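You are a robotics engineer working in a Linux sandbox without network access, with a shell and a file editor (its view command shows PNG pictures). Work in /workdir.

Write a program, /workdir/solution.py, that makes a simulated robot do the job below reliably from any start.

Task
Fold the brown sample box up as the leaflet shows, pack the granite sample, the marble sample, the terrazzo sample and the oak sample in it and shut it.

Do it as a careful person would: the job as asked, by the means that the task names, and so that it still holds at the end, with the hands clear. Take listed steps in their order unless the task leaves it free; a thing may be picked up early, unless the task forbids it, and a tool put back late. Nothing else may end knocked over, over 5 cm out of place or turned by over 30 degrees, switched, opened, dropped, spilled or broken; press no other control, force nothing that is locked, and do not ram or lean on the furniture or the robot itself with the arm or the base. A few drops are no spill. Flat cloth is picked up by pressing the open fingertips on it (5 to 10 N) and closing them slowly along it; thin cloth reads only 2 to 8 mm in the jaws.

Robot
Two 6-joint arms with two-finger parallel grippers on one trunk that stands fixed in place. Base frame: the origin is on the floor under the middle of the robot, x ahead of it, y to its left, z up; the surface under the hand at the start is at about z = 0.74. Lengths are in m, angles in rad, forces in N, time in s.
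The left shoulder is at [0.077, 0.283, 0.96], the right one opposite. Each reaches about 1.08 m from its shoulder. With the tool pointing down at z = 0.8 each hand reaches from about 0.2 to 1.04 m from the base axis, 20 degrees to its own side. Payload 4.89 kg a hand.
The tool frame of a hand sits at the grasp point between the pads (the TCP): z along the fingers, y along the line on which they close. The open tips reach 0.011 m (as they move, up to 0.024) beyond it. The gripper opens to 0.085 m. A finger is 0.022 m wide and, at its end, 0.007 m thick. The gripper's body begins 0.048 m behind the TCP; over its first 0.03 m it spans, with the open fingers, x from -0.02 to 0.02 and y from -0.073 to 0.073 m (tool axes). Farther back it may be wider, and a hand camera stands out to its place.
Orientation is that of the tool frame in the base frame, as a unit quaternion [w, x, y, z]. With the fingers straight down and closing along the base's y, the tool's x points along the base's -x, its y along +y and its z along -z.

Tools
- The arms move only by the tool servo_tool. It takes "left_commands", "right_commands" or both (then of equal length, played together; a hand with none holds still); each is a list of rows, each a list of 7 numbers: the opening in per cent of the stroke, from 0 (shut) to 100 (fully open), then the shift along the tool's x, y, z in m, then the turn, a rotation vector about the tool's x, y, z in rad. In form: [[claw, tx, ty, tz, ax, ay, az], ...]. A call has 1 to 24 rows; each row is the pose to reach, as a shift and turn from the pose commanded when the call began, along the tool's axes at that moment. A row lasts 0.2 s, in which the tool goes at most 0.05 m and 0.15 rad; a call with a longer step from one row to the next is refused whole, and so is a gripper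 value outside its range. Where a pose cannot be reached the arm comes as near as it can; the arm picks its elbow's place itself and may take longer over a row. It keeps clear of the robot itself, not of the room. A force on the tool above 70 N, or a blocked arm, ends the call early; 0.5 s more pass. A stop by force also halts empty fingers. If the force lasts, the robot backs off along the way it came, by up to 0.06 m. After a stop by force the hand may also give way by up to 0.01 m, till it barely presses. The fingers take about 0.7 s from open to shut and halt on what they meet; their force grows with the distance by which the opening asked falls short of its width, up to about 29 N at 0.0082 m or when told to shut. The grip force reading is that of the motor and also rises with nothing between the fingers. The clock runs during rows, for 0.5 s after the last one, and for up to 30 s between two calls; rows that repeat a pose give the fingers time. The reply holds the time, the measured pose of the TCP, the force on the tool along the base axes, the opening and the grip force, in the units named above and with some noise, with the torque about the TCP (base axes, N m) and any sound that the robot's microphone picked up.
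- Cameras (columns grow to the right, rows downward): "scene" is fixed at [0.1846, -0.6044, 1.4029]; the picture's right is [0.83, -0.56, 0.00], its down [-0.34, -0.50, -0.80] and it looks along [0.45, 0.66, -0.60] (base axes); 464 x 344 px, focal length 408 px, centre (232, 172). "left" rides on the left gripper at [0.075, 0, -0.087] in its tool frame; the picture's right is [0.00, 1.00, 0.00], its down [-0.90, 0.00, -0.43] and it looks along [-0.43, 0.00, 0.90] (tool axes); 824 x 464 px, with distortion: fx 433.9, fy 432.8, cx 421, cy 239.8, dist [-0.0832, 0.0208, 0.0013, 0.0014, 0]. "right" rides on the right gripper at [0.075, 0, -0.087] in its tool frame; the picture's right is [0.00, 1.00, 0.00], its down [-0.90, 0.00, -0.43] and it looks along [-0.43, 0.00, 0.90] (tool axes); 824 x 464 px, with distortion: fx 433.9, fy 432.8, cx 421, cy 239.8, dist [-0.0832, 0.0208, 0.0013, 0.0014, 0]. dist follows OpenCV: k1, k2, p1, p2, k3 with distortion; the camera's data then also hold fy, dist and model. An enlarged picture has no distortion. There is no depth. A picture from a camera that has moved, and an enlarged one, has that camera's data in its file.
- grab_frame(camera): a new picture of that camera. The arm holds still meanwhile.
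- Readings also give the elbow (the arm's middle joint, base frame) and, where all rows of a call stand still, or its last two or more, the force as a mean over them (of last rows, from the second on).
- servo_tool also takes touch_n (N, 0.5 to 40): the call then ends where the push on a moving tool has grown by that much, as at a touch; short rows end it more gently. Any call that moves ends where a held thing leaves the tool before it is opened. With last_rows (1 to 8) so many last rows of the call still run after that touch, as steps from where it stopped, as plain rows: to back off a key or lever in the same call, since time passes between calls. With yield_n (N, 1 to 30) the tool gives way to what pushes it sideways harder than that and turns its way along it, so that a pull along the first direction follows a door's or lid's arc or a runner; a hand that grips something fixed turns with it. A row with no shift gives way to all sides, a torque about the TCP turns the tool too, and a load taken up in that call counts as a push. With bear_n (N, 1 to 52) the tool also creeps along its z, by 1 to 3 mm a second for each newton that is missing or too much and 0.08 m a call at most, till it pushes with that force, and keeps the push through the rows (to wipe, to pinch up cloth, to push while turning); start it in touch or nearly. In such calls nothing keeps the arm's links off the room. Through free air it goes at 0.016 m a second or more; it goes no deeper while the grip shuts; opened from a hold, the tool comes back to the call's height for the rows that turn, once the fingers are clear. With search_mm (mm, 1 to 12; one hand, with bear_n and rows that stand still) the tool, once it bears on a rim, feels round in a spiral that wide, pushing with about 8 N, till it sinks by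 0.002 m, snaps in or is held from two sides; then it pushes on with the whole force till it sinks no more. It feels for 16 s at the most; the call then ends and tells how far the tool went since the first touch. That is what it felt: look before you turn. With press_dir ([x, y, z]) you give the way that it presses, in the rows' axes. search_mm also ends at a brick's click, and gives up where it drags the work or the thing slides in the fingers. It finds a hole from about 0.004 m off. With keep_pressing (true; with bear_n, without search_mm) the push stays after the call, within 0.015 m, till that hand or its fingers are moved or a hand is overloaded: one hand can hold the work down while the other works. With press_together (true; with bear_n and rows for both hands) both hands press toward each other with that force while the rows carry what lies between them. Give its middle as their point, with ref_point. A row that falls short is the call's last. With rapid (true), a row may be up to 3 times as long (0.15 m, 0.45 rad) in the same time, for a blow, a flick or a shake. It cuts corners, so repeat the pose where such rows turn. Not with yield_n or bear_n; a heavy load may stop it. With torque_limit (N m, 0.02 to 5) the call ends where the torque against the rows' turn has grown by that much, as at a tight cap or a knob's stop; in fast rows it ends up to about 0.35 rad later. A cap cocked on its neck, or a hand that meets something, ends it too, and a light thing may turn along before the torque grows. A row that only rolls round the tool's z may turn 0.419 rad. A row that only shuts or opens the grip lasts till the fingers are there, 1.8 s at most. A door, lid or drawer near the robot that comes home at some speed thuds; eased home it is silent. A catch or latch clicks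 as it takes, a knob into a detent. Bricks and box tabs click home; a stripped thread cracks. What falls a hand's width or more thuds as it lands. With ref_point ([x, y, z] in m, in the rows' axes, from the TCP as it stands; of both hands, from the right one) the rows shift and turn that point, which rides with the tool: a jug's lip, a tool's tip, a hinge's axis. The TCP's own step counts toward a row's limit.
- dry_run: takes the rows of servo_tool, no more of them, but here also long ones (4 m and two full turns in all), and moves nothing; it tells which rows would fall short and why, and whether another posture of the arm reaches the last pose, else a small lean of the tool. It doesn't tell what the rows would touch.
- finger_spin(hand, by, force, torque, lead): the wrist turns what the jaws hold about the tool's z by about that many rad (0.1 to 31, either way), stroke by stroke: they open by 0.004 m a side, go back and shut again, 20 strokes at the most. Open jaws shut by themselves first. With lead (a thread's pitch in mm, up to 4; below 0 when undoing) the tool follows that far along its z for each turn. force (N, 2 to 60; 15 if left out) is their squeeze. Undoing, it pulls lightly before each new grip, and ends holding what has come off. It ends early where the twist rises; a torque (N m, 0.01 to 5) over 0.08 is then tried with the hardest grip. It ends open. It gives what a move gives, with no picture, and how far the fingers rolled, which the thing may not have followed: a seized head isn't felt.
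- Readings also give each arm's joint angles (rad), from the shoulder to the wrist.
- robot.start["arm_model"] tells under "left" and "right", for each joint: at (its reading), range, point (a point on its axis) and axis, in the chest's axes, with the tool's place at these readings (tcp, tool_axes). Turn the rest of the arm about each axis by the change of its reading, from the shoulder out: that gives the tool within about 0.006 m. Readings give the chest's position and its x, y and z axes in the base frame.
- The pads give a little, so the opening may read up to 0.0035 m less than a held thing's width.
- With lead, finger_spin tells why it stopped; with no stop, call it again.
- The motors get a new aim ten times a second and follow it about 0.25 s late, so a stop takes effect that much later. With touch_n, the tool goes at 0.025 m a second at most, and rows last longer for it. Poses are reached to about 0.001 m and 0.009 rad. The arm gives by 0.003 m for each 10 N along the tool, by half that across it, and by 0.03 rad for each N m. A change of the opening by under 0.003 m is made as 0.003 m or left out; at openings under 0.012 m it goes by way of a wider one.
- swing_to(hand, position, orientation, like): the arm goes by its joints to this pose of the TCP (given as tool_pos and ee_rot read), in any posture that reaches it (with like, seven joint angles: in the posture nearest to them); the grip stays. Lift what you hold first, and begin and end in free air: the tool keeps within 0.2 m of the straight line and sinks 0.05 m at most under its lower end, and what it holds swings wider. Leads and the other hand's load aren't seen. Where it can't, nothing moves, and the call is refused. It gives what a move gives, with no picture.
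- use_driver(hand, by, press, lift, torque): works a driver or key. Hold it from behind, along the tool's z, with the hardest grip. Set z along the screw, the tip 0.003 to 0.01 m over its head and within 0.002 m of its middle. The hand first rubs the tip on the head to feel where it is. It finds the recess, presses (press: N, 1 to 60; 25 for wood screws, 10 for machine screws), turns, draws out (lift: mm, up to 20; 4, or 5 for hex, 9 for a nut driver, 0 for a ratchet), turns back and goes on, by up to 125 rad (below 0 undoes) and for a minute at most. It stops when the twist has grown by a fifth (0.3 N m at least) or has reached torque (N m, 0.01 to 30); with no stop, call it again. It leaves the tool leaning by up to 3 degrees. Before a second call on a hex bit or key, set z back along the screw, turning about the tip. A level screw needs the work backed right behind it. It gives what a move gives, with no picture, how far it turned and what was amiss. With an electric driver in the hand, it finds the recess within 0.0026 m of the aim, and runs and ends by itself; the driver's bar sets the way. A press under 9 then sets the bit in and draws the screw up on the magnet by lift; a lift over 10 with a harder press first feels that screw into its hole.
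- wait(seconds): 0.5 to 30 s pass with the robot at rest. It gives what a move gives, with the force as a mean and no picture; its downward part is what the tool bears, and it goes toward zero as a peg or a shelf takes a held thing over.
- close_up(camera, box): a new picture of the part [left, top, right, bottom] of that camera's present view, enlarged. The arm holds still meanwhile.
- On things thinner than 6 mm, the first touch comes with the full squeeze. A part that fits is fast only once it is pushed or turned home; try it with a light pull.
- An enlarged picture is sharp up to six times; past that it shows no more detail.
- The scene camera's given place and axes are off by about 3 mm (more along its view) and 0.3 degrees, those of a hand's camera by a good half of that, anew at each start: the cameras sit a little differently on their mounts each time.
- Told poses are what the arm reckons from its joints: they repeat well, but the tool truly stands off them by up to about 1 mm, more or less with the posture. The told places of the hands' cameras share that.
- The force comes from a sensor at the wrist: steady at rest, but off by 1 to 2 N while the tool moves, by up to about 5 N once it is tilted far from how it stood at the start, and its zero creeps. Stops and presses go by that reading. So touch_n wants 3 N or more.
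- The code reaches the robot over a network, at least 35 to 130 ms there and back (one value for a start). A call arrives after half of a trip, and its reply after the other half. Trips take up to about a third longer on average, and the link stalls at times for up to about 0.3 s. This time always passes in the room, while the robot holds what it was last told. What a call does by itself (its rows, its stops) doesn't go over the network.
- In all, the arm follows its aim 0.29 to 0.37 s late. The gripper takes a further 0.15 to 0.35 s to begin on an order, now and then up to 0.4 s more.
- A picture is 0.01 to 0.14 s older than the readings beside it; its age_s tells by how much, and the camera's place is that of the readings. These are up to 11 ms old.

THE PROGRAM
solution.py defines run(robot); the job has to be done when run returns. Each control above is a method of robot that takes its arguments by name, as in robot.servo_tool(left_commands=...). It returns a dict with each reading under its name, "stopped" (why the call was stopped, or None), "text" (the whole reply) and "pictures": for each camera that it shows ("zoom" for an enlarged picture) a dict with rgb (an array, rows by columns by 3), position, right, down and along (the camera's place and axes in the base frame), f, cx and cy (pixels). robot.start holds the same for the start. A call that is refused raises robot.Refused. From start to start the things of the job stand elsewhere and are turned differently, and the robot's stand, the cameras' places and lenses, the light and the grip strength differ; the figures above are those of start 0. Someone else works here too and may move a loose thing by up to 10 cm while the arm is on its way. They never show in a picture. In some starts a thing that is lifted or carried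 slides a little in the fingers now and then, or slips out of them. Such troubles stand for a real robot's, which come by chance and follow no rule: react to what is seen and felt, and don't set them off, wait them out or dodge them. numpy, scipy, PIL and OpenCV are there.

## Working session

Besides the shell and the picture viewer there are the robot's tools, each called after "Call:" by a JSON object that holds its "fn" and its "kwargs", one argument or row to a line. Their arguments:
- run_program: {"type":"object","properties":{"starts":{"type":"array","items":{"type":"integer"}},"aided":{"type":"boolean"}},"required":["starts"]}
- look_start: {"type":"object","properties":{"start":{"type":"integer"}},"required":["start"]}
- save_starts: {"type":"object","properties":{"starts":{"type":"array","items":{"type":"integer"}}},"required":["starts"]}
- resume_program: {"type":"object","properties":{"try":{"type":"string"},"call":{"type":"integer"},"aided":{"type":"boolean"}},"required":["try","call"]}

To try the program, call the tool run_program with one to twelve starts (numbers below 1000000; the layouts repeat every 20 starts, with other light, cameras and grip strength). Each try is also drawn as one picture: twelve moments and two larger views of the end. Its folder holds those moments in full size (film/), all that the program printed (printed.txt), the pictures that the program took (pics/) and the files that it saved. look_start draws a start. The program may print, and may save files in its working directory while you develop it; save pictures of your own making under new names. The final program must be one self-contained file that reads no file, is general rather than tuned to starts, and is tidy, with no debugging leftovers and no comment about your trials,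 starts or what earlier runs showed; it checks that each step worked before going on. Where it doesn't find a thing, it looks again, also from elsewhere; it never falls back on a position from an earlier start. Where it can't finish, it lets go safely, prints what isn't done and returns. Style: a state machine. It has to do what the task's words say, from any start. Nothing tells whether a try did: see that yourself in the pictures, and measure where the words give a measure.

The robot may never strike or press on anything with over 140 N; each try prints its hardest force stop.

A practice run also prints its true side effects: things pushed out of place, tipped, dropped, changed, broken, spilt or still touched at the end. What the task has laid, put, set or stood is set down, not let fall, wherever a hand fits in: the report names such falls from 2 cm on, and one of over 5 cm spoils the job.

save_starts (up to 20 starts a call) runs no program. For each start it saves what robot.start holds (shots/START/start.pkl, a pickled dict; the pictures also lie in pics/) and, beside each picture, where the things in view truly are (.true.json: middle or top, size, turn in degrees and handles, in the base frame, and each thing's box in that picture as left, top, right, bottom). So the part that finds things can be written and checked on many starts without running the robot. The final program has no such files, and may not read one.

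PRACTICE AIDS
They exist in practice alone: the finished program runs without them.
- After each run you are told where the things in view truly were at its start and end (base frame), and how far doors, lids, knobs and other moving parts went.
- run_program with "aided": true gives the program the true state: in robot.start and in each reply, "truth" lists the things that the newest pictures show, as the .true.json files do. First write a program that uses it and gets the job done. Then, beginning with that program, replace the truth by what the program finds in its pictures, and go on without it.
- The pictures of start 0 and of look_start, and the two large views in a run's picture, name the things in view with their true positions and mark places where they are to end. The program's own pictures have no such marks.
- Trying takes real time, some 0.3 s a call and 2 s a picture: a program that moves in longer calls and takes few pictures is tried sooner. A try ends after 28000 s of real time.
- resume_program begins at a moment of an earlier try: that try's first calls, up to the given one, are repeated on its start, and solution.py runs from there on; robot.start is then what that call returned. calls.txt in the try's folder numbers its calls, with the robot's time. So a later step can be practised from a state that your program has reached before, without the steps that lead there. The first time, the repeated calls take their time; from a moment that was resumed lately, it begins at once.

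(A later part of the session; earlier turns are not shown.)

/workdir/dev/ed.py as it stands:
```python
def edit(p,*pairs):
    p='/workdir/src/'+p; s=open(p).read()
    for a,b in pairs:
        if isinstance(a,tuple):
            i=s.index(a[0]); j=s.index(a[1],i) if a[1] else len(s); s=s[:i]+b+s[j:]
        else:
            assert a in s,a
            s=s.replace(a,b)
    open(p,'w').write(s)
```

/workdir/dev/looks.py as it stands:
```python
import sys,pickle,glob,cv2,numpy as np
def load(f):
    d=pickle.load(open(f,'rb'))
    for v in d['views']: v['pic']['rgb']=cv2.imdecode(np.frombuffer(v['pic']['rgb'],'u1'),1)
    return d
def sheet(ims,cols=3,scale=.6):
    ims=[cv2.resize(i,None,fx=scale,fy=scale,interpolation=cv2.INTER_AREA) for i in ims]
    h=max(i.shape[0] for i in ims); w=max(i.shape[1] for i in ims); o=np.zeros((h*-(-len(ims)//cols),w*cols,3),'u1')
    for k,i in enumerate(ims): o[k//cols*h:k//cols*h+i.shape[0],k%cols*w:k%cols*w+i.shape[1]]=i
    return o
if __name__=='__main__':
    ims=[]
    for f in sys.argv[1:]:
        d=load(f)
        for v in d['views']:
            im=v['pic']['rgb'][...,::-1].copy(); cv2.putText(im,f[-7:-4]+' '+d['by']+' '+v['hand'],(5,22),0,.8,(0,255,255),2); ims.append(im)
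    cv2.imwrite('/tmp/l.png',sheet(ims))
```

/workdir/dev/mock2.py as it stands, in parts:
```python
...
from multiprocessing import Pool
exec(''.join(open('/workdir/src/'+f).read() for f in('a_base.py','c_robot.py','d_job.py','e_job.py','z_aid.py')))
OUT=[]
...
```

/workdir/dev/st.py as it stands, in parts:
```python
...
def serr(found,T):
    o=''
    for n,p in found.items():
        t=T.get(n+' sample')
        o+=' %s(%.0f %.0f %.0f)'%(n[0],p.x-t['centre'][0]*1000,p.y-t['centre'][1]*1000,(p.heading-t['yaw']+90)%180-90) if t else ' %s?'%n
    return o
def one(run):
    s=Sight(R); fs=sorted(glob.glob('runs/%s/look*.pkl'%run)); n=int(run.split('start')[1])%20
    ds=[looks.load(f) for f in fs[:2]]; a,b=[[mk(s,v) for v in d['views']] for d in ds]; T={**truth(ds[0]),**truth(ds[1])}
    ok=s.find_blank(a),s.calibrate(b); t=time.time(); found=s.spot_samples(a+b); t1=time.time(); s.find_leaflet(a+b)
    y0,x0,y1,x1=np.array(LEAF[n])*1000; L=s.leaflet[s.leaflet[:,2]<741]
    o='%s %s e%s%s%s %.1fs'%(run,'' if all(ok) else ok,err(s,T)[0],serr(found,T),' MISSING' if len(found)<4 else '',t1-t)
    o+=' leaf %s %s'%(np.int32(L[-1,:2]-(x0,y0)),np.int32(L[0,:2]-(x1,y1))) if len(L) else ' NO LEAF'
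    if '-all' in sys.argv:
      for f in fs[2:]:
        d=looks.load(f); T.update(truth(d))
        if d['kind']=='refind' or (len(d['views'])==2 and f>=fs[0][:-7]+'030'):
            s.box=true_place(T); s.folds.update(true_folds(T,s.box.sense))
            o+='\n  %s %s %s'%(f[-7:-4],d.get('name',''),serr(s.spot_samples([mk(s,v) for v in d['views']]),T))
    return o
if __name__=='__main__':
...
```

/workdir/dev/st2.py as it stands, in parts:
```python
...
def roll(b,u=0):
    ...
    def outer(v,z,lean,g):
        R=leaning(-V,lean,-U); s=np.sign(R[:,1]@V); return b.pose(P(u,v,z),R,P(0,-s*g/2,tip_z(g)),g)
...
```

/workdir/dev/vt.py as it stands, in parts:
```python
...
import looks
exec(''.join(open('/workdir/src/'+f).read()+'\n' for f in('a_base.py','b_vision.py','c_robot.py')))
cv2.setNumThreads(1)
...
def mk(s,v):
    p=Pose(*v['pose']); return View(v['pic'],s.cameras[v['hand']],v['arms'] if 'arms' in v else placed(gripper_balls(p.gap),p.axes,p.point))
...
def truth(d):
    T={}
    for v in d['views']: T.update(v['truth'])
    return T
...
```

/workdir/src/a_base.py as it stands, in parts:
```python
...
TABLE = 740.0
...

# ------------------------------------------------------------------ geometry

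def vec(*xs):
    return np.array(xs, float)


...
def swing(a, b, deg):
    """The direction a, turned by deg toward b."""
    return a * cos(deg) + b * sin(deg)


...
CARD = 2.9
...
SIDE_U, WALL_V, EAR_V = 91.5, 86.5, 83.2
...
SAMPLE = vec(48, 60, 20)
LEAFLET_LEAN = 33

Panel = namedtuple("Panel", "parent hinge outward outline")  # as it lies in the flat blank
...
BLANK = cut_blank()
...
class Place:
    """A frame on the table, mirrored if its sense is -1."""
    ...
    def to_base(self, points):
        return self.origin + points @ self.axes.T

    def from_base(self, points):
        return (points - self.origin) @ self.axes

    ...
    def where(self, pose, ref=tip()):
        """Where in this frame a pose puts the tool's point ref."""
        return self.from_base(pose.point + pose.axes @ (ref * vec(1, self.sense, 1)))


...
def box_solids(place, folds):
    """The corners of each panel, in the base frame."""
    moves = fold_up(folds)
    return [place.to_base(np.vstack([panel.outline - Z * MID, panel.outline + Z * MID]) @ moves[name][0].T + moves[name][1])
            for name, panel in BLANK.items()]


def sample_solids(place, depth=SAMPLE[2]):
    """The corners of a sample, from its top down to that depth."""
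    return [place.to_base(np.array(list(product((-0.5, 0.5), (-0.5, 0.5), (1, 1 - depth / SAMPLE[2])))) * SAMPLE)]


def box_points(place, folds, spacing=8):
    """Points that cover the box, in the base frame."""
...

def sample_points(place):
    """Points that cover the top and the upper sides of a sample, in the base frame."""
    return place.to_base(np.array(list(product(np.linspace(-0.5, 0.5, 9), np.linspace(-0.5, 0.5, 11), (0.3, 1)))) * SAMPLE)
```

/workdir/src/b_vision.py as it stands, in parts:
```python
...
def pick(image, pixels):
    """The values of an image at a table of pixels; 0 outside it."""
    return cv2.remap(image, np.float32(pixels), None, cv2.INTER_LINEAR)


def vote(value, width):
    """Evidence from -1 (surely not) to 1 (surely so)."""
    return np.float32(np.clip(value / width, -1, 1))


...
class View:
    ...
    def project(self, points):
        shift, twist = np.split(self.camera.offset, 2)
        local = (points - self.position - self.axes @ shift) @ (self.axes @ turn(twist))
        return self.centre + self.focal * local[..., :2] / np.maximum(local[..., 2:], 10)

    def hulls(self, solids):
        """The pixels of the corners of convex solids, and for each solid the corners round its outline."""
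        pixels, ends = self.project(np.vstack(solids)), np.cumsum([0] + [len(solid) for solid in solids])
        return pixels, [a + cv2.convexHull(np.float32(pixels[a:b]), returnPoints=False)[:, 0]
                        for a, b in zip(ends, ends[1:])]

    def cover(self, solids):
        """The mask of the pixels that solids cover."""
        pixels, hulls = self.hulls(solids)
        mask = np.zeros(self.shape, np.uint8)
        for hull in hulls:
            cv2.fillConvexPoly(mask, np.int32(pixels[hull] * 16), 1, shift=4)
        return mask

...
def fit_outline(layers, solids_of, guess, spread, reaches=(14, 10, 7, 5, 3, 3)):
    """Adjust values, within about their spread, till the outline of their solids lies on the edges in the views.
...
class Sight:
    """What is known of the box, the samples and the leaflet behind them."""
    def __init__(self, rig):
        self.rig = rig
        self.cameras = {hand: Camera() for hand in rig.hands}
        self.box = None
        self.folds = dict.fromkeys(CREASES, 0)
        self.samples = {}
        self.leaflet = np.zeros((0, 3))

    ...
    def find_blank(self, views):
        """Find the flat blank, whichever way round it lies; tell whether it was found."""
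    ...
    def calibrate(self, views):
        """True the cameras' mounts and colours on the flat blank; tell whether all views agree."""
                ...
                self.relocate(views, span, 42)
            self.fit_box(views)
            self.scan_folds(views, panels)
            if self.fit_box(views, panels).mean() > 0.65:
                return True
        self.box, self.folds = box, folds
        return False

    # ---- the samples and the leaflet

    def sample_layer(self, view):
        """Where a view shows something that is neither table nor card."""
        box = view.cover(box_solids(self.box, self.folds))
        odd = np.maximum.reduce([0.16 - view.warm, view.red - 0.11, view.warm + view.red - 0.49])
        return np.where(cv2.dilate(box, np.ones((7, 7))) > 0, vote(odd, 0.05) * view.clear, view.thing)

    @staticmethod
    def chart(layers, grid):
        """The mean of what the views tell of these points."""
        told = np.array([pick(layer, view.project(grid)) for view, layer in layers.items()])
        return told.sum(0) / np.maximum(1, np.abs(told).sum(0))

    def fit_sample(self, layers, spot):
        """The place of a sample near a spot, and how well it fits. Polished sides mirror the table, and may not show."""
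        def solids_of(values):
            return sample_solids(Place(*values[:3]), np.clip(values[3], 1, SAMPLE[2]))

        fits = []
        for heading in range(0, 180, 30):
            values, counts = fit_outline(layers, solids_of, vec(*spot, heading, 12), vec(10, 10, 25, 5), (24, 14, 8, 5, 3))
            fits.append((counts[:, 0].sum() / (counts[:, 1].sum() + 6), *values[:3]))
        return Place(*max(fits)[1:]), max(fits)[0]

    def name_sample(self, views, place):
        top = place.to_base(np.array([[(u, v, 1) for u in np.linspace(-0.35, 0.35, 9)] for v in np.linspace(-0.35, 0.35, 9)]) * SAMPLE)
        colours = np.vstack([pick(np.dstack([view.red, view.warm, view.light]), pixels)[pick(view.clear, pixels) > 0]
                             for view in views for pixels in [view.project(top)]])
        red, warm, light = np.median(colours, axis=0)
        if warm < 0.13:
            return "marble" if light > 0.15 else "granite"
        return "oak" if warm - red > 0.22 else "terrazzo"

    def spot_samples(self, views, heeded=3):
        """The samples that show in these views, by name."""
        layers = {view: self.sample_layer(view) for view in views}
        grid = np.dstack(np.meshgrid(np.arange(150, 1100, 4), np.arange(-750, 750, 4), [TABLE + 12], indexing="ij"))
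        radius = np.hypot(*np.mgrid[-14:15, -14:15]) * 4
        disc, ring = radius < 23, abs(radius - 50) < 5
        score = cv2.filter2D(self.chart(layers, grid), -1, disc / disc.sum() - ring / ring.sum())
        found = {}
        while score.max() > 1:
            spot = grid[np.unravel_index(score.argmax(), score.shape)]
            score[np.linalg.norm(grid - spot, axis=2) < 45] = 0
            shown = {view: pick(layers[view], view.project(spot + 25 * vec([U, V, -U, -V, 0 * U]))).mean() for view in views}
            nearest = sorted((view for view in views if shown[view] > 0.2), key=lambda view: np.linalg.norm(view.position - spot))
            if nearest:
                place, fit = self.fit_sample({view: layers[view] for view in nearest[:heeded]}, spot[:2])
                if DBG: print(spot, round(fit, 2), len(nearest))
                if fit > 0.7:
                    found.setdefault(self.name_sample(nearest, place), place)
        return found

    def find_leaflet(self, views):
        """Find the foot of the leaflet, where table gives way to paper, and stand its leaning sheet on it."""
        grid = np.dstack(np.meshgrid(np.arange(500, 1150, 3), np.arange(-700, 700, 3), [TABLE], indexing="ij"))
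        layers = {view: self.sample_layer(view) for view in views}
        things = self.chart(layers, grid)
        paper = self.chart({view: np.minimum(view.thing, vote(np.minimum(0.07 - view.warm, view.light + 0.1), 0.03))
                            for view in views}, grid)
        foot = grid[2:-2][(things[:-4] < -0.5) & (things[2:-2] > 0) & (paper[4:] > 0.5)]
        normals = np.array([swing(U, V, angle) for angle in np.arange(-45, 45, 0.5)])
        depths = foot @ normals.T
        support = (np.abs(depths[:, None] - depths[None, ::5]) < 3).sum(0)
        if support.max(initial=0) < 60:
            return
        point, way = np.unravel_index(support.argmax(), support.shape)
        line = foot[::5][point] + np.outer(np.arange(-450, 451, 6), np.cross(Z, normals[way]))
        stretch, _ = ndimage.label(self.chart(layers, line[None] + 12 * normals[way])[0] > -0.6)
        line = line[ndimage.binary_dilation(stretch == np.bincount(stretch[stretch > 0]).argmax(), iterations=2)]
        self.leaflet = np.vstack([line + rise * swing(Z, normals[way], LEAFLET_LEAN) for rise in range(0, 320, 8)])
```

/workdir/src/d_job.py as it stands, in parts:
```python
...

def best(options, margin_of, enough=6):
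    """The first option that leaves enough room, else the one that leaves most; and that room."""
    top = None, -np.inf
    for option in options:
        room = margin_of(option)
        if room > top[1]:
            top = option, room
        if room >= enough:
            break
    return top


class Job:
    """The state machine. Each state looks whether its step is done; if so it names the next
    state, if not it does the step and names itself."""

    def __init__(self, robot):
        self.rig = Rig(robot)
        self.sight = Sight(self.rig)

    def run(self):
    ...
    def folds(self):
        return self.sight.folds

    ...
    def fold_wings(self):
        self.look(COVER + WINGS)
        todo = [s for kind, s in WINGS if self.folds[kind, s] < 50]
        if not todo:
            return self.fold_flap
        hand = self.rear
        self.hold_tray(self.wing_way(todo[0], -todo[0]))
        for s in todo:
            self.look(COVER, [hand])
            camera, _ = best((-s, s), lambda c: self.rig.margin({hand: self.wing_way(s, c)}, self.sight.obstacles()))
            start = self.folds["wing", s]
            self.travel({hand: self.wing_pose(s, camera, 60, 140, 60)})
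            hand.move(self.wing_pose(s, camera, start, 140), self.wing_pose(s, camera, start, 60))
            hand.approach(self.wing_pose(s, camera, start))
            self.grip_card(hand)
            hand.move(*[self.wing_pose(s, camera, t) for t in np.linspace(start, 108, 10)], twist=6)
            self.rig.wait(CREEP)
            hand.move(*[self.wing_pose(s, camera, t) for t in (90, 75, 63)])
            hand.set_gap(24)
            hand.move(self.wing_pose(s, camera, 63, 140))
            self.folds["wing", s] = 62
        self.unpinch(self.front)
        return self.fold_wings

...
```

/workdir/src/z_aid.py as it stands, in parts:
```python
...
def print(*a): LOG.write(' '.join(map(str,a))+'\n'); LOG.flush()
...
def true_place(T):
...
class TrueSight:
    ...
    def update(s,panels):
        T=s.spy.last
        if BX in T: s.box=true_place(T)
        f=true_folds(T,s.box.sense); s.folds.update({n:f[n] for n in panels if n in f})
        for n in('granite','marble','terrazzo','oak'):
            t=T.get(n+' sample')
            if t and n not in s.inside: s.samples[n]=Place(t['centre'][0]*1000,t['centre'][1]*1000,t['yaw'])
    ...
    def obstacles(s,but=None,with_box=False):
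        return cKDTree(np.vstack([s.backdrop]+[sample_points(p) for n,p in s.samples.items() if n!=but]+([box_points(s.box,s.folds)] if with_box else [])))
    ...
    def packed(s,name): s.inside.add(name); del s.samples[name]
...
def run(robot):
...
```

View /tmp/l.png

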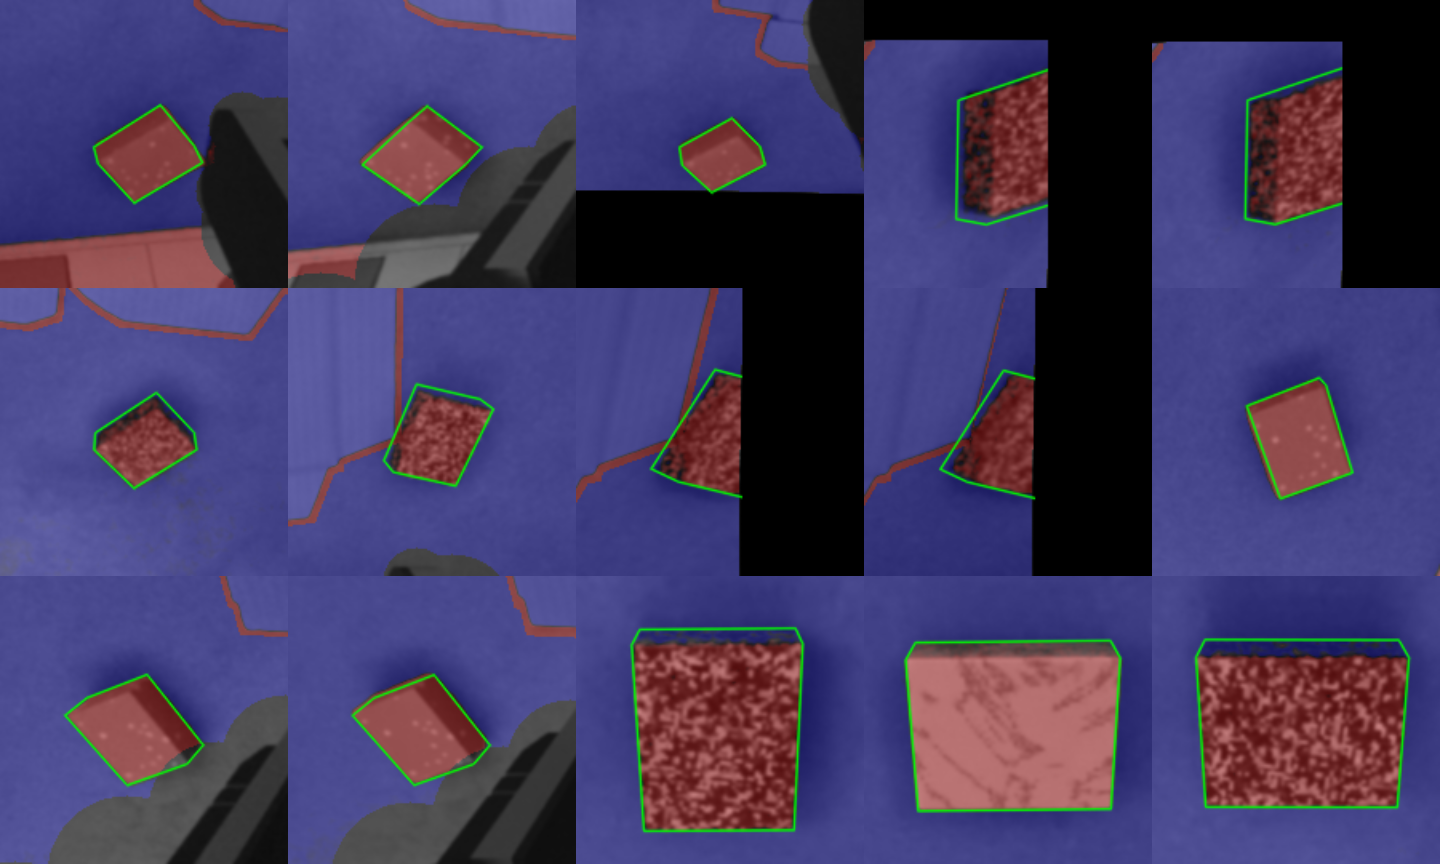

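```bash
cd /workdir; export OMP_NUM_THREADS=1 OPENBLAS_NUM_THREADS=1; python3 - <<'E'
import sys; sys.path.insert(0,'dev')
from ed import edit
edit('b_vision.py',
(("    def sample_layer","    @staticmethod"),'''    def sample_layer(self, view):
        """Where a view shows something that is neither the table nor the box."""
        box = cv2.dilate(view.cover(box_solids(self.box, self.folds)), np.ones((9, 9)))
        odd = np.maximum.reduce([0.14 - view.warm, view.red - 0.11, view.warm + view.red - 0.47])
        return np.minimum(view.thing, np.where(box, vote(odd, 0.05), 1)) * view.clear

'''),
(("    def fit_sample","    def name_sample"),'''    def fit_sample(self, layers, spot):
        """The place of a sample near a spot, and how well it stands out there, from 0 to 1."""
        def solids_of(values):  # polished sides mirror the table, so not all of their depth may show
            return sample_solids(Place(*values[:3]), np.clip(values[3], 1, SAMPLE[2]))

        def contrast(place):
            top, ring = [], []
            for view, layer in layers.items():
                whole = view.cover(sample_solids(place))
                width = int(6 * view.focal / np.linalg.norm(place.origin - view.position))
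                top.append(layer[view.cover(sample_solids(place, 1)) & view.clear > 0])
                ring.append(layer[(cv2.dilate(whole, np.ones((2 * width + 1,) * 2)) > whole) & (view.clear > 0)])
            top, ring = np.concatenate(top), np.concatenate(ring)
            return (np.sign(top).sum() / (len(top) + 20) - np.sign(ring).sum() / (len(ring) + 20)) / 2

        fits = [fit_outline(layers, solids_of, vec(*spot, heading, 14), vec(10, 10, 25, 4), (24, 14, 8, 5, 3))[0]
                for heading in range(0, 180, 30)]
        return best([Place(*values[:3]) for values in fits], contrast, enough=1)

'''),
("if fit > 0.7:","if fit > 0.8:"))
s=open('src/d_job.py').read(); i=s.index("def best("); j=s.index("class Job")
open('src/d_job.py','w').write(s[:i]+s[j:])
edit('a_base.py',("# ------------------------------------------------------------------ geometry\n",'''def best(options, merit_of, enough):
    """The first option whose merit is enough, else the one with most; and that merit."""
    rated = []
    for option in options:
        rated.append((option, merit_of(option)))
        if rated[-1][1] >= enough:
            break
    return max(rated, key=lambda pair: pair[1])


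# ------------------------------------------------------------------ geometry
'''))
edit('d_job.py',("self.sight.obstacles()))\n            start =","self.sight.obstacles()), 6)\n            start ="))
E
time python3 dev/st.py $(cd runs; ls -d 034_*);  python3 dev/st.py -all -v 034_start0 | grep -v "] 0.[0-6]"
```

```text
034_start0  e[-0.3  0.2  0. ] g(-1 -2 -1) t(-0 0 -0) o(0 1 0) m(-0 0 1) 1.4s leaf [-7 -8] [  4 -27]
034_start10  e[-1.2 -0.6  0.1] o(-1 -0 0) m(-2 -2 -0) t(-1 1 0) g(-3 -4 1) 1.2s leaf [22 -9] [-1 -1]
034_start12  e[-0.7  0.8  0.1] t(-0 -0 -1) o(-2 2 -0) m(-2 -0 2) g(0 -3 1) 1.3s leaf [15  7] [11 -7]
034_start15  e[-0.1 -0.5  0.1] g(-0 -2 0) m(-2 -3 0) t(0 -0 0) o(1 0 0) 1.4s leaf [-17   1] [ 8 -1]
034_start2  e[-0.4  1.  -0.1] m(-0 -0 -0) o(-1 1 -0) g(-3 -2 1) t(-1 2 -1) 1.3s NO LEAF
034_start4  e[ 1.  -0.1  0.1] g(0 -0 1) o(0 0 0) m(1 0 0) t(1 -0 -1) 1.3s leaf [  4 -22] [  1 -35]
034_start6  e[0.3 0.6 0. ] o(0 0 1) g(-0 -3 -2) m(-0 -0 0) MISSING 1.4s leaf [-3 17] [  1 -14]
034_start8  e[0.1 0.5 0. ] g(1 0 0) o(1 0 -1) m(1 0 0) t(1 -1 -1) 1.3s leaf [-1 33] [  3 -17]
[518. 442. 752.] 0.96 5
[726.  46. 752.] 0.94 8
[ 806. -254.  752.] 0.97 2
[786. 306. 752.] 0.96 3
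[526. 446. 752.] 0.93 1
[726.  46. 752.] 0.94 2
[786. 310. 752.] 0.96 1
[ 810. -254.  752.] 0.93 2
[526. 446. 752.] 0.93 1
[726.  46. 752.] 0.93 2
[786. 310. 752.] 0.96 1
[ 810. -254.  752.] 0.97 1
[522. 446. 752.] 0.94 1
[502.  98. 752.] 0.96 2
[726.  46. 752.] 0.93 2
[786. 310. 752.] 0.97 1
[ 810. -254.  752.] 0.97 1
[790. 310. 752.] 0.99 1
[726.  46. 752.] 0.92 2
[ 810. -250.  752.] 0.97 1
[506. 106. 752.] 0.8 2
[510.  38. 752.] 0.8 2
[714. 742. 752.] 0.9 1
[722.  46. 752.] 0.97 1
[ 810. -250.  752.] 0.97 1
[714. 742. 752.] 0.91 1
[ 810. -262.  752.] 0.99 1
[446.  54. 752.] 0.75 1
[714. 746. 752.] 0.87 1
[446.  54. 752.] 0.76 1
034_start0  e[-0.3  0.2  0. ] g(-1 -2 -1) t(-0 0 -0) o(0 1 0) m(-0 0 1) 1.3s leaf [-7 -8] [  4 -27]
  030   g(-0 -3 -1) t(-1 1 -1) m(-1 0 1) o(-0 3 1)
  031   g(-0 -3 -1) t(-1 1 -1) m(-1 0 1) o(-0 3 1)
  032 granite  g(-1 -0 0)
  033   g(1 1 1) t(-1 1 -1) m(-1 1 0) o(-0 3 -0)
  034 marble  m(-0 -0 0)
  035   t(-1 1 -1) o(-0 3 -0) g(1 0 0) m(1 1 1)
  036 terrazzo  t(-0 0 -0)
  037   o(0 2 -0)
  038 oak  o(0 2 0)
  039   o(259 688 83)
  040  
  041  
  042  
  043  
  044  
  045  
real	0m29.287s
user	0m56.091s
sys	0m1.211s
```

```bash
cd /workdir; export OMP_NUM_THREADS=1 OPENBLAS_NUM_THREADS=1; python3 dev/st.py -v 034_start6; cat > /tmp/t.py <<'E'
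import sys; sys.argv=['x']; sys.path.insert(0,'/workdir/dev')
import vt,json
from vt import *
ims=[]
for run in('034_start6','034_start2'):
    s=Sight(R); Ds=[looks.load('runs/%s/look%03d.pkl'%(run,k)) for k in (1,2)]; T=truth(Ds[0]); vs=[mk(s,v) for D in Ds for v in D['views']]
    s.box=true_place(T); L={v:s.sample_layer(v) for v in vs}
    grid = np.dstack(np.meshgrid(np.arange(150, 1200, 2), np.arange(-750, 750, 2), [TABLE], indexing="ij"))
    c=s.chart(L,grid); P=s.chart({view: np.minimum(view.thing, vote(np.minimum(0.07 - view.warm, view.light + 0.1), 0.03)) for view in vs}, grid)
    ims+=[np.uint8(np.dstack([x*127+128]*3))[::-1,::-1] for x in(c,P)]; print(T['terrazzo sample']['centre'])
cv2.imwrite('/tmp/l.png',looks.sheet(ims,2,.9))
A=[]
for n in range(20):
    T={}
    for f in glob.glob('shots/%d/pics/*.true.json'%n):
        j=json.load(open(f)); j=j if isinstance(j,list) else j.get('things',j); T.update({t['name']:t for t in j})
    A+=[T[k+' sample']['centre'][:2] for k in('granite','marble','terrazzo','oak') if k+' sample' in T]; print(n,round(true_place(T).heading),end='; ')
A=np.array(A)*1000; print(len(A),A.min(0),A.max(0))
E
python3 /tmp/t.py
```

```text
[ 586. -306.  752.] 0.98 2
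[682. 486. 752.] 0.95 5
[770. 334. 752.] 0.98 6
[ 866. -318.  752.] 0.89 2
[890. 262. 752.] 0.53 3
[ 846. -114.  752.] 0.55 5
[ 986. -134.  752.] 0.48 1
[842. 682. 752.] 0.51 1
[554. 682. 752.] 0.52 1
[366. 594. 752.] 0.36 1
034_start6  e[0.3 0.6 0. ] o(0 0 1) g(-0 -3 -2) m(-0 -0 0) MISSING 1.3s leaf [-3 17] [  1 -14]
[0.867, -0.32, 0.75]
[0.87, -0.113, 0.75]
0 8; 1 -19; 2 -7; 3 -13; 4 17; 5 25; 6 -39; 7 27; 8 30; 9 18; 10 1; 11 25; 12 31; 13 -15; 14 14; 15 5; 16 4; 17 16; 18 12; 19 -24; 80 [ 381. -545.] [890. 530.]
```

View /tmp/l.png

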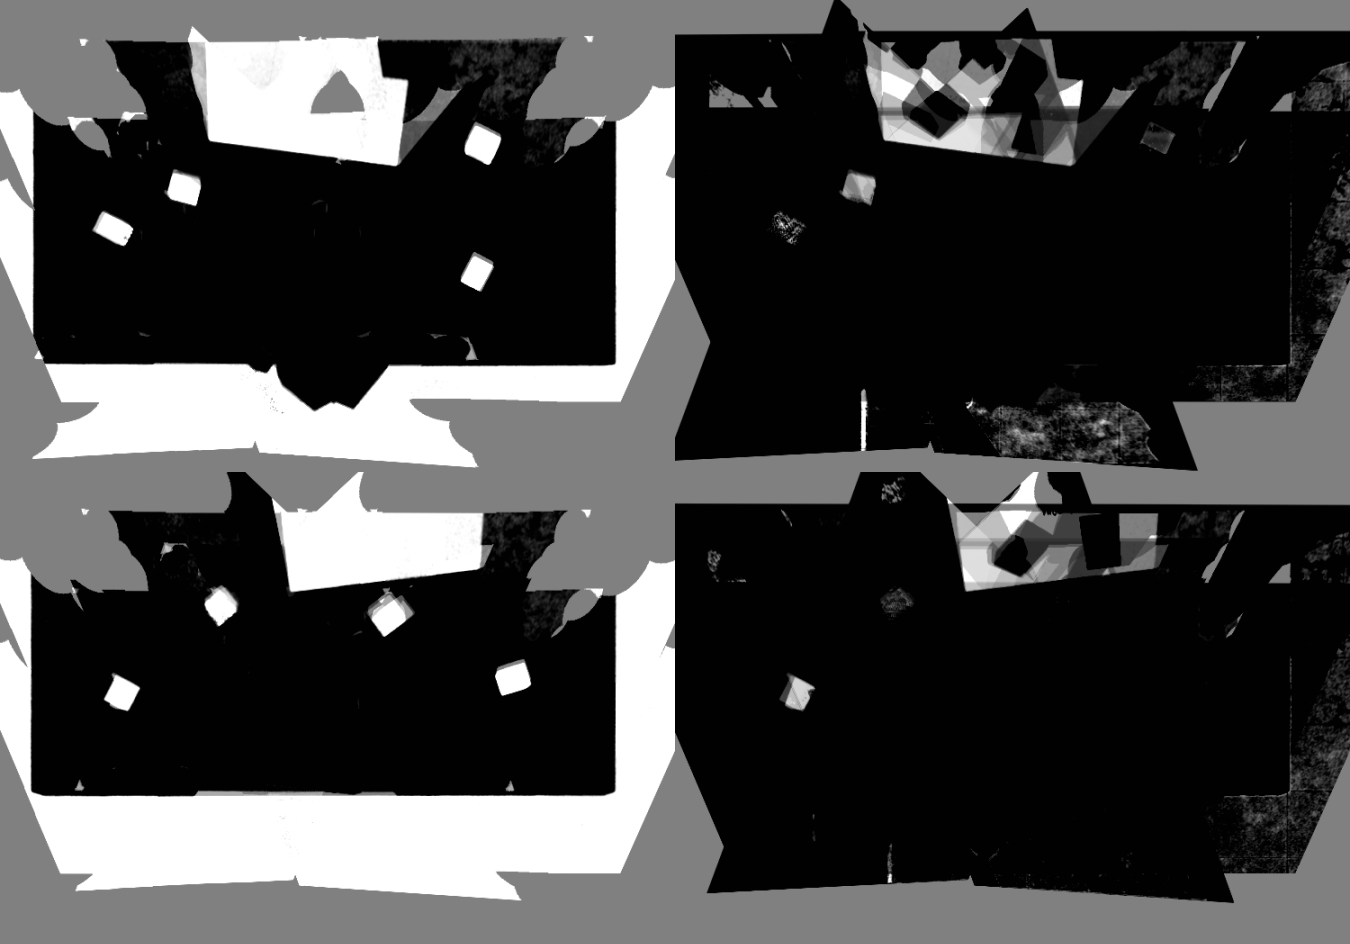

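```bash
cd /workdir; export OMP_NUM_THREADS=1 OPENBLAS_NUM_THREADS=1; cat > /tmp/t.py <<'E'
import sys; sys.argv=['x']; sys.path.insert(0,'/workdir/dev')
import vt,json
from vt import *
np.set_printoptions(precision=2)
g=np.array([[(u,v,1) for u in np.linspace(-.35,.35,9)] for v in np.linspace(-.35,.35,9)])*SAMPLE
for run in('034_start0','034_start2','034_start10','034_start12'):
    s=Sight(R); fs=sorted(glob.glob('runs/%s/look*.pkl'%run)); a,b=[[mk(s,v) for v in looks.load(f)['views']] for f in fs[:2]]; s.find_blank(a); s.calibrate(b)
    for f in (fs[-15],fs[-6]):
        D=looks.load(f); T=truth(D); box=true_place(T)
        for v in [mk(s,v) for v in D['views']]:
            o=''
            for n in('granite','marble','terrazzo','oak'):
                T2=truth(looks.load(fs[-6])); t=T2[n+' sample']; px=v.project(Place(t['centre'][0]*1000,t['centre'][1]*1000,t['yaw'],1,3).to_base(g))
                c=pick(np.dstack([v.red,v.warm,v.light]),px).reshape(-1,3); o+=' %s%s'%(n[0],np.median(c,0))
            print(run[4:],f[-7:-4],'%.2f'%v.camera.gain,o)
E
python3 /tmp/t.py; grep "pack" runs/034_start12/log.txt | head -14 | sed 's/ Rs=.*Lw=[0-9]*//'
```

```text
start0 031 1.04  g[0.01 0.29 0.36] m[0.   0.29 0.28] t[-0.    0.3   0.19] o[0.   0.29 0.3 ]
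start0 031 0.97  g[0.01 0.29 0.09] m[0.   0.28 0.1 ] t[ 0.    0.3  -0.06] o[0.01 0.29 0.06]
start0 040 1.04  g[-0.01 -0.01 -0.03] m[0.01 0.01 0.57] t[0.2  0.24 0.3 ] o[0.07 0.43 0.06]
start0 040 0.97  g[-0.   -0.   -0.31] m[-0.02 -0.    0.42] t[0.2  0.25 0.04] o[ 0.08  0.44 -0.23]
start2 031 1.03  g[-0.    0.3   0.34] m[-0.    0.29  0.22] t[0.   0.3  0.17] o[-0.    0.3   0.31]
start2 031 0.96  g[-0.    0.3   0.17] m[-0.    0.28  0.17] t[0.01 0.29 0.01] o[0.   0.29 0.19]
start2 040 1.03  g[-0.01 -0.02 -0.05] m[-0.05 -0.04  0.61] t[0.2  0.25 0.24] o[0.06 0.44 0.1 ]
start2 040 0.96  g[-0.01 -0.01 -0.21] m[-0.02 -0.02  0.5 ] t[0.19 0.25 0.1 ] o[ 0.07  0.46 -0.04]
start10 032 0.91  g[0. 0. 0.] m[0. 0. 0.] t[0. 0. 0.] o[0. 0. 0.]
start10 041 0.95  g[-0.   -0.01 -0.13] m[-0.01  0.    0.46] t[0.19 0.25 0.24] o[ 0.08  0.43 -0.02]
start10 041 0.91  g[ 0.    0.01 -0.33] m[-0.01  0.01  0.27] t[0.2  0.26 0.01] o[ 0.08  0.45 -0.26]
start12 031 1.02  g[0.   0.29 0.34] m[-0.    0.29  0.22] t[-0.    0.31  0.11] o[-0.   0.3  0.2]
start12 031 0.98  g[0.   0.29 0.17] m[0.   0.29 0.13] t[ 0.01  0.31 -0.04] o[0.   0.3  0.06]
start12 040 1.02  g[-0.01 -0.01 -0.08] m[-0.02 -0.02  0.58] t[0.2  0.24 0.25] o[0.06 0.43 0.09]
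start12 040 0.98  g[-0.   0.  -0.2] m[-0.01 -0.    0.43] t[0.2  0.26 0.08] o[ 0.06  0.44 -0.07]
278 t594 travel<pack B(136 382 90)F(1 0 0)g85.1 Lfe=90 Rbe=88 F=90 T=83 I=96 B=39 Lid=24 Fl=61 Rw=61 Lw=62 |0 0
280 t596 pack B(136 381 30)F(1 0 0)g66.6 Lfe=90 Rbe=88 Lbe=89 F=90 T=83 B=39 Lid=24 Fl=61 Rw=61 Lw=62 |0 0
281 t598 approach<pack B(136 381 0)F(1 0 0)g66.6 Lfe=90 Rbe=88 Lbe=89 F=90 T=83 B=39 Lid=24 Fl=61 Rw=61 Lw=62 |0 0
282 t600 set_gap<pack B(136 381 0)F(0 0 -0)g48.0 Lfe=90 Rbe=88 Lbe=89 F=90 T=83 B=39 Lid=24 Fl=61 Rw=61 Lw=62 |0 0
283 t605 pack B(30 37 70)F(1 -0 -2)g48.0 Rs=89 Ls=91 Rbe=88 Lbe=89 F=90 T=83 I=96 B=39 Lid=24 Rw=61 |0 0
284 t606 pack B(0 36 63)F(0 0 -2)g48.0 Rs=89 Ls=91 Lfe=90 Rbe=88 Lbe=89 F=90 T=83 I=96 B=39 Lid=24 |0 0
285 t607 pack B(0 37 34)F(0 -0 -2)g48.0 Rs=89 Ls=91 Lfe=90 Rbe=88 Lbe=89 F=90 T=83 I=96 B=39 Lid=24 |0 0
286 t610 pack B(1 36 3)F(-1 -0 2)g48.0 Rs=89 Ls=91 Lfe=90 Rbe=88 Lbe=89 F=90 T=83 I=96 B=37 Lid=24 |0 0
287 t612 set_gap<pack B(1 36 3)F(-0 -0 1)g56.3 Rs=89 Ls=91 Lfe=90 Rbe=88 Lbe=89 F=90 T=83 I=96 B=37 Lid=24 |0 0
288 t613 pack B(0 36 73)F(-1 -0 1)g56.3 Rs=89 Ls=91 Lfe=90 Rbe=88 Lbe=89 F=90 T=83 I=96 B=37 Lid=24 |0 0
292 t622 travel<pack Rs=89 Lfe=90 Rbe=88 F=90 T=83 I=96 B=37 Lid=24 Fl=61 Rw=61 |0 0
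293 t625 travel<pack B(334 60 91)F(-0 -1 2)g85.1 Rs=89 Lfe=90 Rbe=88 F=90 T=83 I=96 B=37 Lid=24 Rw=61 |0 0
295 t626 pack B(334 60 31)F(0 -0 1)g66.6 Rs=89 Lfe=90 Rbe=88 F=90 T=83 I=96 B=37 Lid=24 Rw=61 |0 0
296 t628 approach<pack B(334 60 2)F(-1 -0 2)g66.6 Rs=89 Lfe=90 Rbe=88 F=90 T=83 I=96 B=37 Lid=24 Rw=61 |0 0
```

```bash
cd /workdir; export OMP_NUM_THREADS=1 OPENBLAS_NUM_THREADS=1; df -h /workdir | tail -1; python3 - <<'E'
import sys; sys.path.insert(0,'dev')
from ed import edit
edit('a_base.py',
("LEAFLET_LEAN = 33\n",'''SAMPLE_NAMES = ["granite", "marble", "terrazzo", "oak"]
# Where the samples go, and which side of them the jaws span. The middle comes first, since
# the fingers need the room beside it.
Slot = namedtuple("Slot", "u v width")
SLOTS = [Slot(0, 36, 48), Slot(0, -33, 48), Slot(53.5, 1.5, 60), Slot(-53.5, 1.5, 60)]
LEAFLET_LEAN = 33
'''),
(("def sample_points",None),'''def sample_points(place, level=1, share=1):
    """A grid of points across that share of a sample, at a level from its bottom (0) to its top (1)."""
    steps = np.linspace(-0.5, 0.5, 10) * share
    return place.to_base(np.array(list(product(steps, steps, [level]))) * SAMPLE)
'''))
edit('b_vision.py',
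("""        self.samples = {}
""","""        self.loose, self.packed = {}, {}  # the samples' names, by their places and by their slots
"""),
("""    return cv2.remap(image, np.float32(pixels), None, cv2.INTER_LINEAR)
""","""    table = np.float32(pixels).reshape(-1, *pixels.shape[-2:])
    return cv2.remap(image, table, None, cv2.INTER_LINEAR).reshape(pixels.shape[:-1])
"""),
(("    # ---- the samples and the leaflet",None),'''    # ---- the samples and the leaflet

    def in_slot(self, slot):
        return Place(*self.box.to_base(vec(slot.u, slot.v, 0))[:2], self.box.heading, height=CARD)

    def sample_layers(self, views):
        """Where each view shows something that is neither the table nor the box."""
        layers = {}
        for view in views:
            box = cv2.dilate(view.cover(box_solids(self.box, self.folds)), np.ones((9, 9)))
            odd = np.maximum.reduce([0.14 - view.warm, view.red - 0.1, view.warm + view.red - 0.42])
            layers[view] = np.minimum(view.thing, np.where(box, vote(odd, 0.05), 1)) * view.clear
        return layers

    @staticmethod
    def chart(layers, points):
        """The mean of what the views tell of these points."""
        told = np.array([pick(layer, view.project(points)) for view, layer in layers.items()])
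        return told.sum(0) / np.maximum(1, np.abs(told).sum(0))

    def fit_sample(self, layers, spot):
        """The place of a sample near a spot, and how well it stands out in the best view, up to 1."""
        height = CARD if np.abs(self.box.from_base(spot)[:2]).max() < WALL_V else 0

        def solids_of(values):  # polished sides mirror the table, so not all of their depth may show
            return sample_solids(Place(*values[:3], height=height), np.clip(values[3], 1, SAMPLE[2]))

        def contrast(place):
            shown = []
            for view, layer in layers.items():
                pixels, (hull,) = view.hulls(sample_solids(place))
                ring = np.linspace(pixels[hull], pixels[np.roll(hull, 1)], 8, endpoint=False).reshape(-1, 2)
                ring += 0.16 * (ring - pixels.mean(0))
                top = view.project(sample_points(place, share=0.9))
                shown.append((np.sign(pick(layer, top)).mean() - np.sign(pick(layer, ring)).mean()) / 2)
            return np.mean(shown) / 10 + max(shown) * 0.9

        fits = [fit_outline(layers, solids_of, vec(*spot[:2], heading, 14), vec(10, 10, 25, 4), (24, 14, 8, 5, 3))[0]
                for heading in range(0, 180, 30)]
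        return best([Place(*values[:3], height=height) for values in fits], contrast, enough=1)

    @staticmethod
    def name_sample(view, place):
        pixels = view.project(sample_points(place, share=0.7))
        red, warm, light = (np.median(pick(image, pixels)) for image in (view.red, view.warm, view.light))
        if red + warm < 0.13:
            return "marble" if light > 0.15 else "granite"
        return "oak" if warm > 3 * red else "terrazzo"

    def spot_samples(self, views):
        """Forget the samples that are seen to be gone, and note those that show in these views."""
        layers = self.sample_layers(views)
        for slot in list(self.packed):
            if self.chart(layers, sample_points(self.in_slot(slot), share=0.7)).mean() < -0.5:
                del self.packed[slot]
        for (view, layer), slot in product(layers.items(), self.packed):
            layer[view.cover(sample_solids(self.in_slot(slot))) > 0] = -1
        for view, layer in layers.items():
            walls = [solid for name, solid in zip(BLANK, box_solids(self.box, self.folds)) if self.folds.get(name, 0) > 5]
            behind = {view: layer * (1 - view.cover(walls)) if walls else layer}
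            self.loose = {place: name for place, name in self.loose.items()
                          if self.chart(behind, sample_points(place, share=0.7)).mean() > -0.4}
        grid = np.dstack(np.meshgrid(np.arange(200, 1050, 4), np.arange(-680, 680, 4), [TABLE + 12], indexing="ij"))
        radius = np.hypot(*np.mgrid[-14:15, -14:15]) * 4
        disc, ring = radius < 23, abs(radius - 50) < 5
        score = cv2.filter2D(self.chart(layers, grid), -1, disc / disc.sum() - ring / ring.sum())
        while score.max() > 1.1:
            spot = grid[np.unravel_index(score.argmax(), score.shape)]
            score[np.linalg.norm(grid - spot, axis=2) < 45] = 0
            patch = sample_points(Place(*spot[:2], 0), 0.6)
            showing = sorted(views, key=lambda view: -pick(layers[view], view.project(patch)).mean())
            place, contrast = self.fit_sample({view: layers[view] for view in showing[:3]}, spot)
            if DBG: print(spot, round(contrast, 2))
            if contrast > 0.78:
                self.loose = {p: name for p, name in self.loose.items() if np.linalg.norm(p.origin - place.origin) > 40}
                self.loose[place] = self.name_sample(showing[0], place)

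    def find_leaflet(self, views):
        """Find the line where the table gives way to the leaflet, and stand its leaning sheet on that."""
        layers = self.sample_layers(views)
        grid = np.dstack(np.meshgrid(np.arange(500, 1020, 3), np.arange(-600, 600, 3), [TABLE], indexing="ij"))
        before, on, behind = (self.chart(layers, grid + shift * U) for shift in (-5, 0, 90))
        foot = grid[(before < -0.5) & (on > 0) & (behind > -0.3)]
        normals = np.array([swing(U, V, angle) for angle in np.arange(-45, 45, 0.5)])
        depths = foot @ normals.T
        support = (np.abs(depths[:, None] - depths[None, ::5]) < 3).sum(0)
        if support.max(initial=0) < 50:
            return
        point, way = np.unravel_index(support.argmax(), support.shape)
        line = foot[::5][point] + np.outer(np.arange(-450, 451, 6), np.cross(Z, normals[way]))
        stretch, _ = ndimage.label(self.chart(layers, line + 12 * normals[way]) > -0.6)
        line = line[ndimage.binary_dilation(stretch == stretch[len(line) // 2], iterations=2)]
        self.leaflet = np.vstack([line + rise * swing(Z, normals[way], LEAFLET_LEAN) for rise in range(0, 320, 8)])

    def obstacles(self, but=None, with_box=False):
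        """A tree of the points that the arms have to keep clear of."""
        points = [self.leaflet] + [sample_points(place, level) for place in self.loose if place is not but for level in (0.3, 1)]
        if with_box:
            points += [box_points(self.box, self.folds)] + [sample_points(self.in_slot(slot)) for slot in self.packed]
        return cKDTree(np.vstack(points))
'''))
E
python3 - <<'E'
s=open('/workdir/dev/st.py').read()
s=s.replace("for n,p in found.items():","for p,n in found.items():").replace("found=s.spot_samples(a+b);","s.spot_samples(a+b); found=s.loose;").replace("' MISSING' if len(found)<4","' MISSING' if len(found)!=4")
s=s.replace("""            o+='\\n  %s %s %s'%(f[-7:-4],d.get('name',''),serr(s.spot_samples([mk(s,v) for v in d['views']]),T))""","""            s.spot_samples([mk(s,v) for v in d['views']]); o+='\\n  %s %s %s %s'%(f[-7:-4],d.get('name',''),serr(s.loose,T),list(s.packed.values()))
            if d['kind']=='refind': s.packed[SLOTS[len(s.packed)]]=d['name']; s.loose={p:n for p,n in s.loose.items() if n!=d['name']}
            if len(s.packed)==4 and d['kind']!='refind': break""")
open('/workdir/dev/st.py','w').write(s)
E
time python3 dev/st.py $(cd runs; ls -d 034_*);  python3 dev/st.py -all 034_start0 034_start10 034_start2 034_start12
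```

```text
/dev/vda        252G  2.6G   79G   4% /multiprocessing.pool.RemoteTraceback: 
"""
Traceback (most recent call last):
  File "/workdir/dev/st.py", line 13, in one
    ds=[looks.load(f) for f in fs[:2]]; a,b=[[mk(s,v) for v in d['views']] for d in ds]; T={**truth(ds[0]),**truth(ds[1])}
                                              ~~^^^^^
  File "/workdir/dev/vt.py", line 12, in mk
    p=Pose(*v['pose']); return View(v['pic'],s.cameras[v['hand']],v['arms'] if 'arms' in v else placed(gripper_balls(p.gap),p.axes,p.point))
                               ~~~~^^^^^^^^^^^^^^^^^^^^^^^^^^^^^^^^^^^^^^^^^^^^^^^^^^^^^^^^^^^^^^^^^^^^^^^^^^^^^^^^^^^^^^^^^^^^^^^^^^^^^^^^^
  File "<string>", line 288, in __init__
  File "<string>", line 249, in pick
ValueError: cannot reshape array of size 764672 into shape (464,824)
"""

The above exception was the direct cause of the following exception:

Traceback (most recent call last):
  File "/workdir/dev/st.py", line 29, in <module>
    for o in p.imap(one,[a for a in sys.argv[1:] if a[0] not in '-@']): print(o)
             ~~~~~~^^^^^^^^^^^^^^^^^^^^^^^^^^^^^^^^^^^^^^^^^^^^^^^^^^^
ValueError: cannot reshape array of size 764672 into shape (464,824)

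real	0m0.863s
user	0m0.634s
sys	0m0.324s
multiprocessing.pool.RemoteTraceback: 
"""
Traceback (most recent call last):
  File "/workdir/dev/st.py", line 13, in one
    ds=[looks.load(f) for f in fs[:2]]; a,b=[[mk(s,v) for v in d['views']] for d in ds]; T={**truth(ds[0]),**truth(ds[1])}
                                              ~~^^^^^
  File "/workdir/dev/vt.py", line 12, in mk
    p=Pose(*v['pose']); return View(v['pic'],s.cameras[v['hand']],v['arms'] if 'arms' in v else placed(gripper_balls(p.gap),p.axes,p.point))
                               ~~~~^^^^^^^^^^^^^^^^^^^^^^^^^^^^^^^^^^^^^^^^^^^^^^^^^^^^^^^^^^^^^^^^^^^^^^^^^^^^^^^^^^^^^^^^^^^^^^^^^^^^^^^^^
  File "<string>", line 288, in __init__
  File "<string>", line 249, in pick
ValueError: cannot reshape array of size 764672 into shape (464,824)
"""

The above exception was the direct cause of the following exception:

Traceback (most recent call last):
  File "/workdir/dev/st.py", line 29, in <module>
    for o in p.imap(one,[a for a in sys.argv[1:] if a[0] not in '-@']): print(o)
             ~~~~~~^^^^^^^^^^^^^^^^^^^^^^^^^^^^^^^^^^^^^^^^^^^^^^^^^^^
ValueError: cannot reshape array of size 764672 into shape (464,824)
```

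```bash
cd /workdir; export OMP_NUM_THREADS=1 OPENBLAS_NUM_THREADS=1; sed -i 's/\.reshape(pixels.shape\[:-1\])$/.reshape(pixels.shape[:-1] + image.shape[2:])/' src/b_vision.py
(python3 dev/st.py $(cd runs; ls -d 034_*);  python3 dev/st.py -all 034_start0 034_start10 034_start2 034_start12) 2>&1 | tail -70 | sed "s/'//g"
```

```text
034_start0  e[-0.3  0.2  0. ] g(-1 -3 -0) o(0 1 -0) t(0 -0 0) g(264 -135 -2) 1.1s leaf [-8 -4] [  3 -29]
034_start10  e[-1.2 -0.6  0.1] o(-1 -0 0) t(-0 0 -1) m(-2 -2 0) g(-3 -4 1) 0.9s leaf [22 -9] [-1  0]
034_start12  e[-0.7  0.8  0.1] t(0 1 -1) o(-2 1 -0) m(-2 -1 1) g(0 -4 1) 1.1s leaf [15 11] [11 -9]
034_start15  e[-0.1 -0.5  0.1] g(-0 -2 0) m(-2 -3 1) t(1 -1 1) o(1 1 -0) 1.7s leaf [-17  -3] [ 9 -6]
034_start2  e[-0.4  1.  -0.1] o(-1 1 -0) m(-1 -0 0) g(-2 -1 -0) t(-1 2 -1) 1.3s leaf [10 -3] [ 17 -28]
034_start4  e[ 1.  -0.1  0.1] g(1 -1 3) o(0 0 0) m(0 -0 0) t(1 -0 -1) 2.3s leaf [  4 -23] [  1 -35]
034_start6  e[0.3 0.6 0. ] o(0 0 1) g(-1 -3 -0) m(-0 -0 0) t(-1 1 5) 2.7s leaf [-3 19] [  0 -12]
034_start8  e[0.1 0.5 0. ] g(1 -0 -2) m(0 -1 0) o(0 1 1) t(1 -1 -1) 1.9s leaf [-2 35] [  2 -15]
034_start0  e[-0.3  0.2  0. ] g(-1 -3 -0) o(0 1 -0) t(0 -0 0) g(264 -135 -2) 1.0s leaf [-8 -4] [  3 -29]
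  030   g(-1 -3 -1) t(0 1 -1) m(-1 0 1) o(0 3 0) []
  031   g(-1 -3 -1) t(-1 1 -1) m(-1 0 0) o(-0 3 0) []
  032 granite  t(-1 1 -1) m(-1 0 0) o(-0 3 0) g(-1 -0 0) []
  033   t(-0 1 -1) m(-1 1 -0) o(-0 3 1) [granite]
  034 marble  t(-0 1 -1) o(-0 3 1) m(-0 -0 0) [granite]
  035   t(-1 1 -1) o(0 3 1) [granite, marble]
  036 terrazzo  o(0 3 1) t(-0 0 -0) [granite, marble]
  037   o(1 2 1) [granite, marble, terrazzo]
  038 oak  o(0 2 0) [granite, marble, terrazzo]
  039   [granite, marble, terrazzo, oak]
034_start10  e[-1.2 -0.6  0.1] o(-1 -0 0) t(-0 0 -1) m(-2 -2 0) g(-3 -4 1) 0.9s leaf [22 -9] [-1  0]
  030   o(-1 -0 0) g(-2 -3 0) t(1 0 -2) m(-3 -3 0) []
  031   o(-1 -0 0) g(-2 -3 0) t(0 1 -1) m(-2 -2 -0) []
  032 terrazzo  o(-1 -0 0) g(-2 -3 0) m(-2 -2 -0) t(0 -0 -0) []
  033   o(-1 -0 0) g(-1 -3 0) m(-2 -3 -0) [terrazzo]
  034 oak  g(-1 -3 0) m(-2 -3 -0) o(0 -1 0) [terrazzo]
  035   g(-1 -3 0) m(-2 -2 0) [terrazzo, oak]
  036 marble  g(-1 -3 0) m(-0 -1 1) [terrazzo, oak]
  037   g(-2 -3 0) [terrazzo, oak, marble]
  038 granite  g(-2 1 0) [terrazzo, oak, marble]
  039   [terrazzo, oak, marble, granite]
034_start2  e[-0.4  1.  -0.1] o(-1 1 -0) m(-1 -0 0) g(-2 -1 -0) t(-1 2 -1) 1.4s leaf [10 -3] [ 17 -28]
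  030   g(-2 -1 -0) m(-1 -0 -0) t(-1 1 -0) o(-2 2 -0) []
  031   g(-2 -1 -0) m(-1 -0 -0) t(-0 1 -1) o(-2 2 -1) []
  032 granite  m(-1 -0 -0) t(-0 1 -1) o(-2 2 -1) g(-0 0 -0) []
  033   m(-1 0 -1) t(-1 1 -0) o(-1 3 -1) [granite]
  034 marble  t(-1 1 -0) o(-1 3 -1) m(0 0 0) [granite]
  035   t(-1 1 -1) o(-2 3 -1) [granite, marble]
  036 terrazzo  o(-2 3 -1) t(-1 -0 0) [granite, marble]
  037   o(-2 2 0) [granite, marble, terrazzo]
  038 oak  o(-1 -1 -0) [granite, marble, terrazzo]
  039   [granite, marble, terrazzo, oak]
034_start12  e[-0.7  0.8  0.1] t(0 1 -1) o(-2 1 -0) m(-2 -1 1) g(0 -4 1) 1.0s leaf [15 11] [11 -9]
  030   t(0 1 -1) g(0 -4 1) o(-2 1 -0) m(-3 -2 -0) []
  031   t(0 1 -1) g(0 -4 1) o(-2 1 -0) m(-3 -3 0) []
  032 granite  t(0 1 -1) o(-2 1 -0) m(-3 -3 0) g(0 -2 1) []
  033   t(0 1 -1) o(-2 1 -0) m(-3 -3 -1) [granite]
  034 marble  t(0 1 -1) o(-2 1 -0) m(0 0 4) [granite]
  035   t(0 1 -1) o(-2 1 -0) [granite, marble]
  036 terrazzo  o(-2 1 -0) t(1 0 0) [granite, marble]
  037   o(-1 1 -0) [granite, marble, terrazzo]
  038 oak  o(0 0 -0) [granite, marble, terrazzo]
  039   [granite, marble, terrazzo, oak]
```

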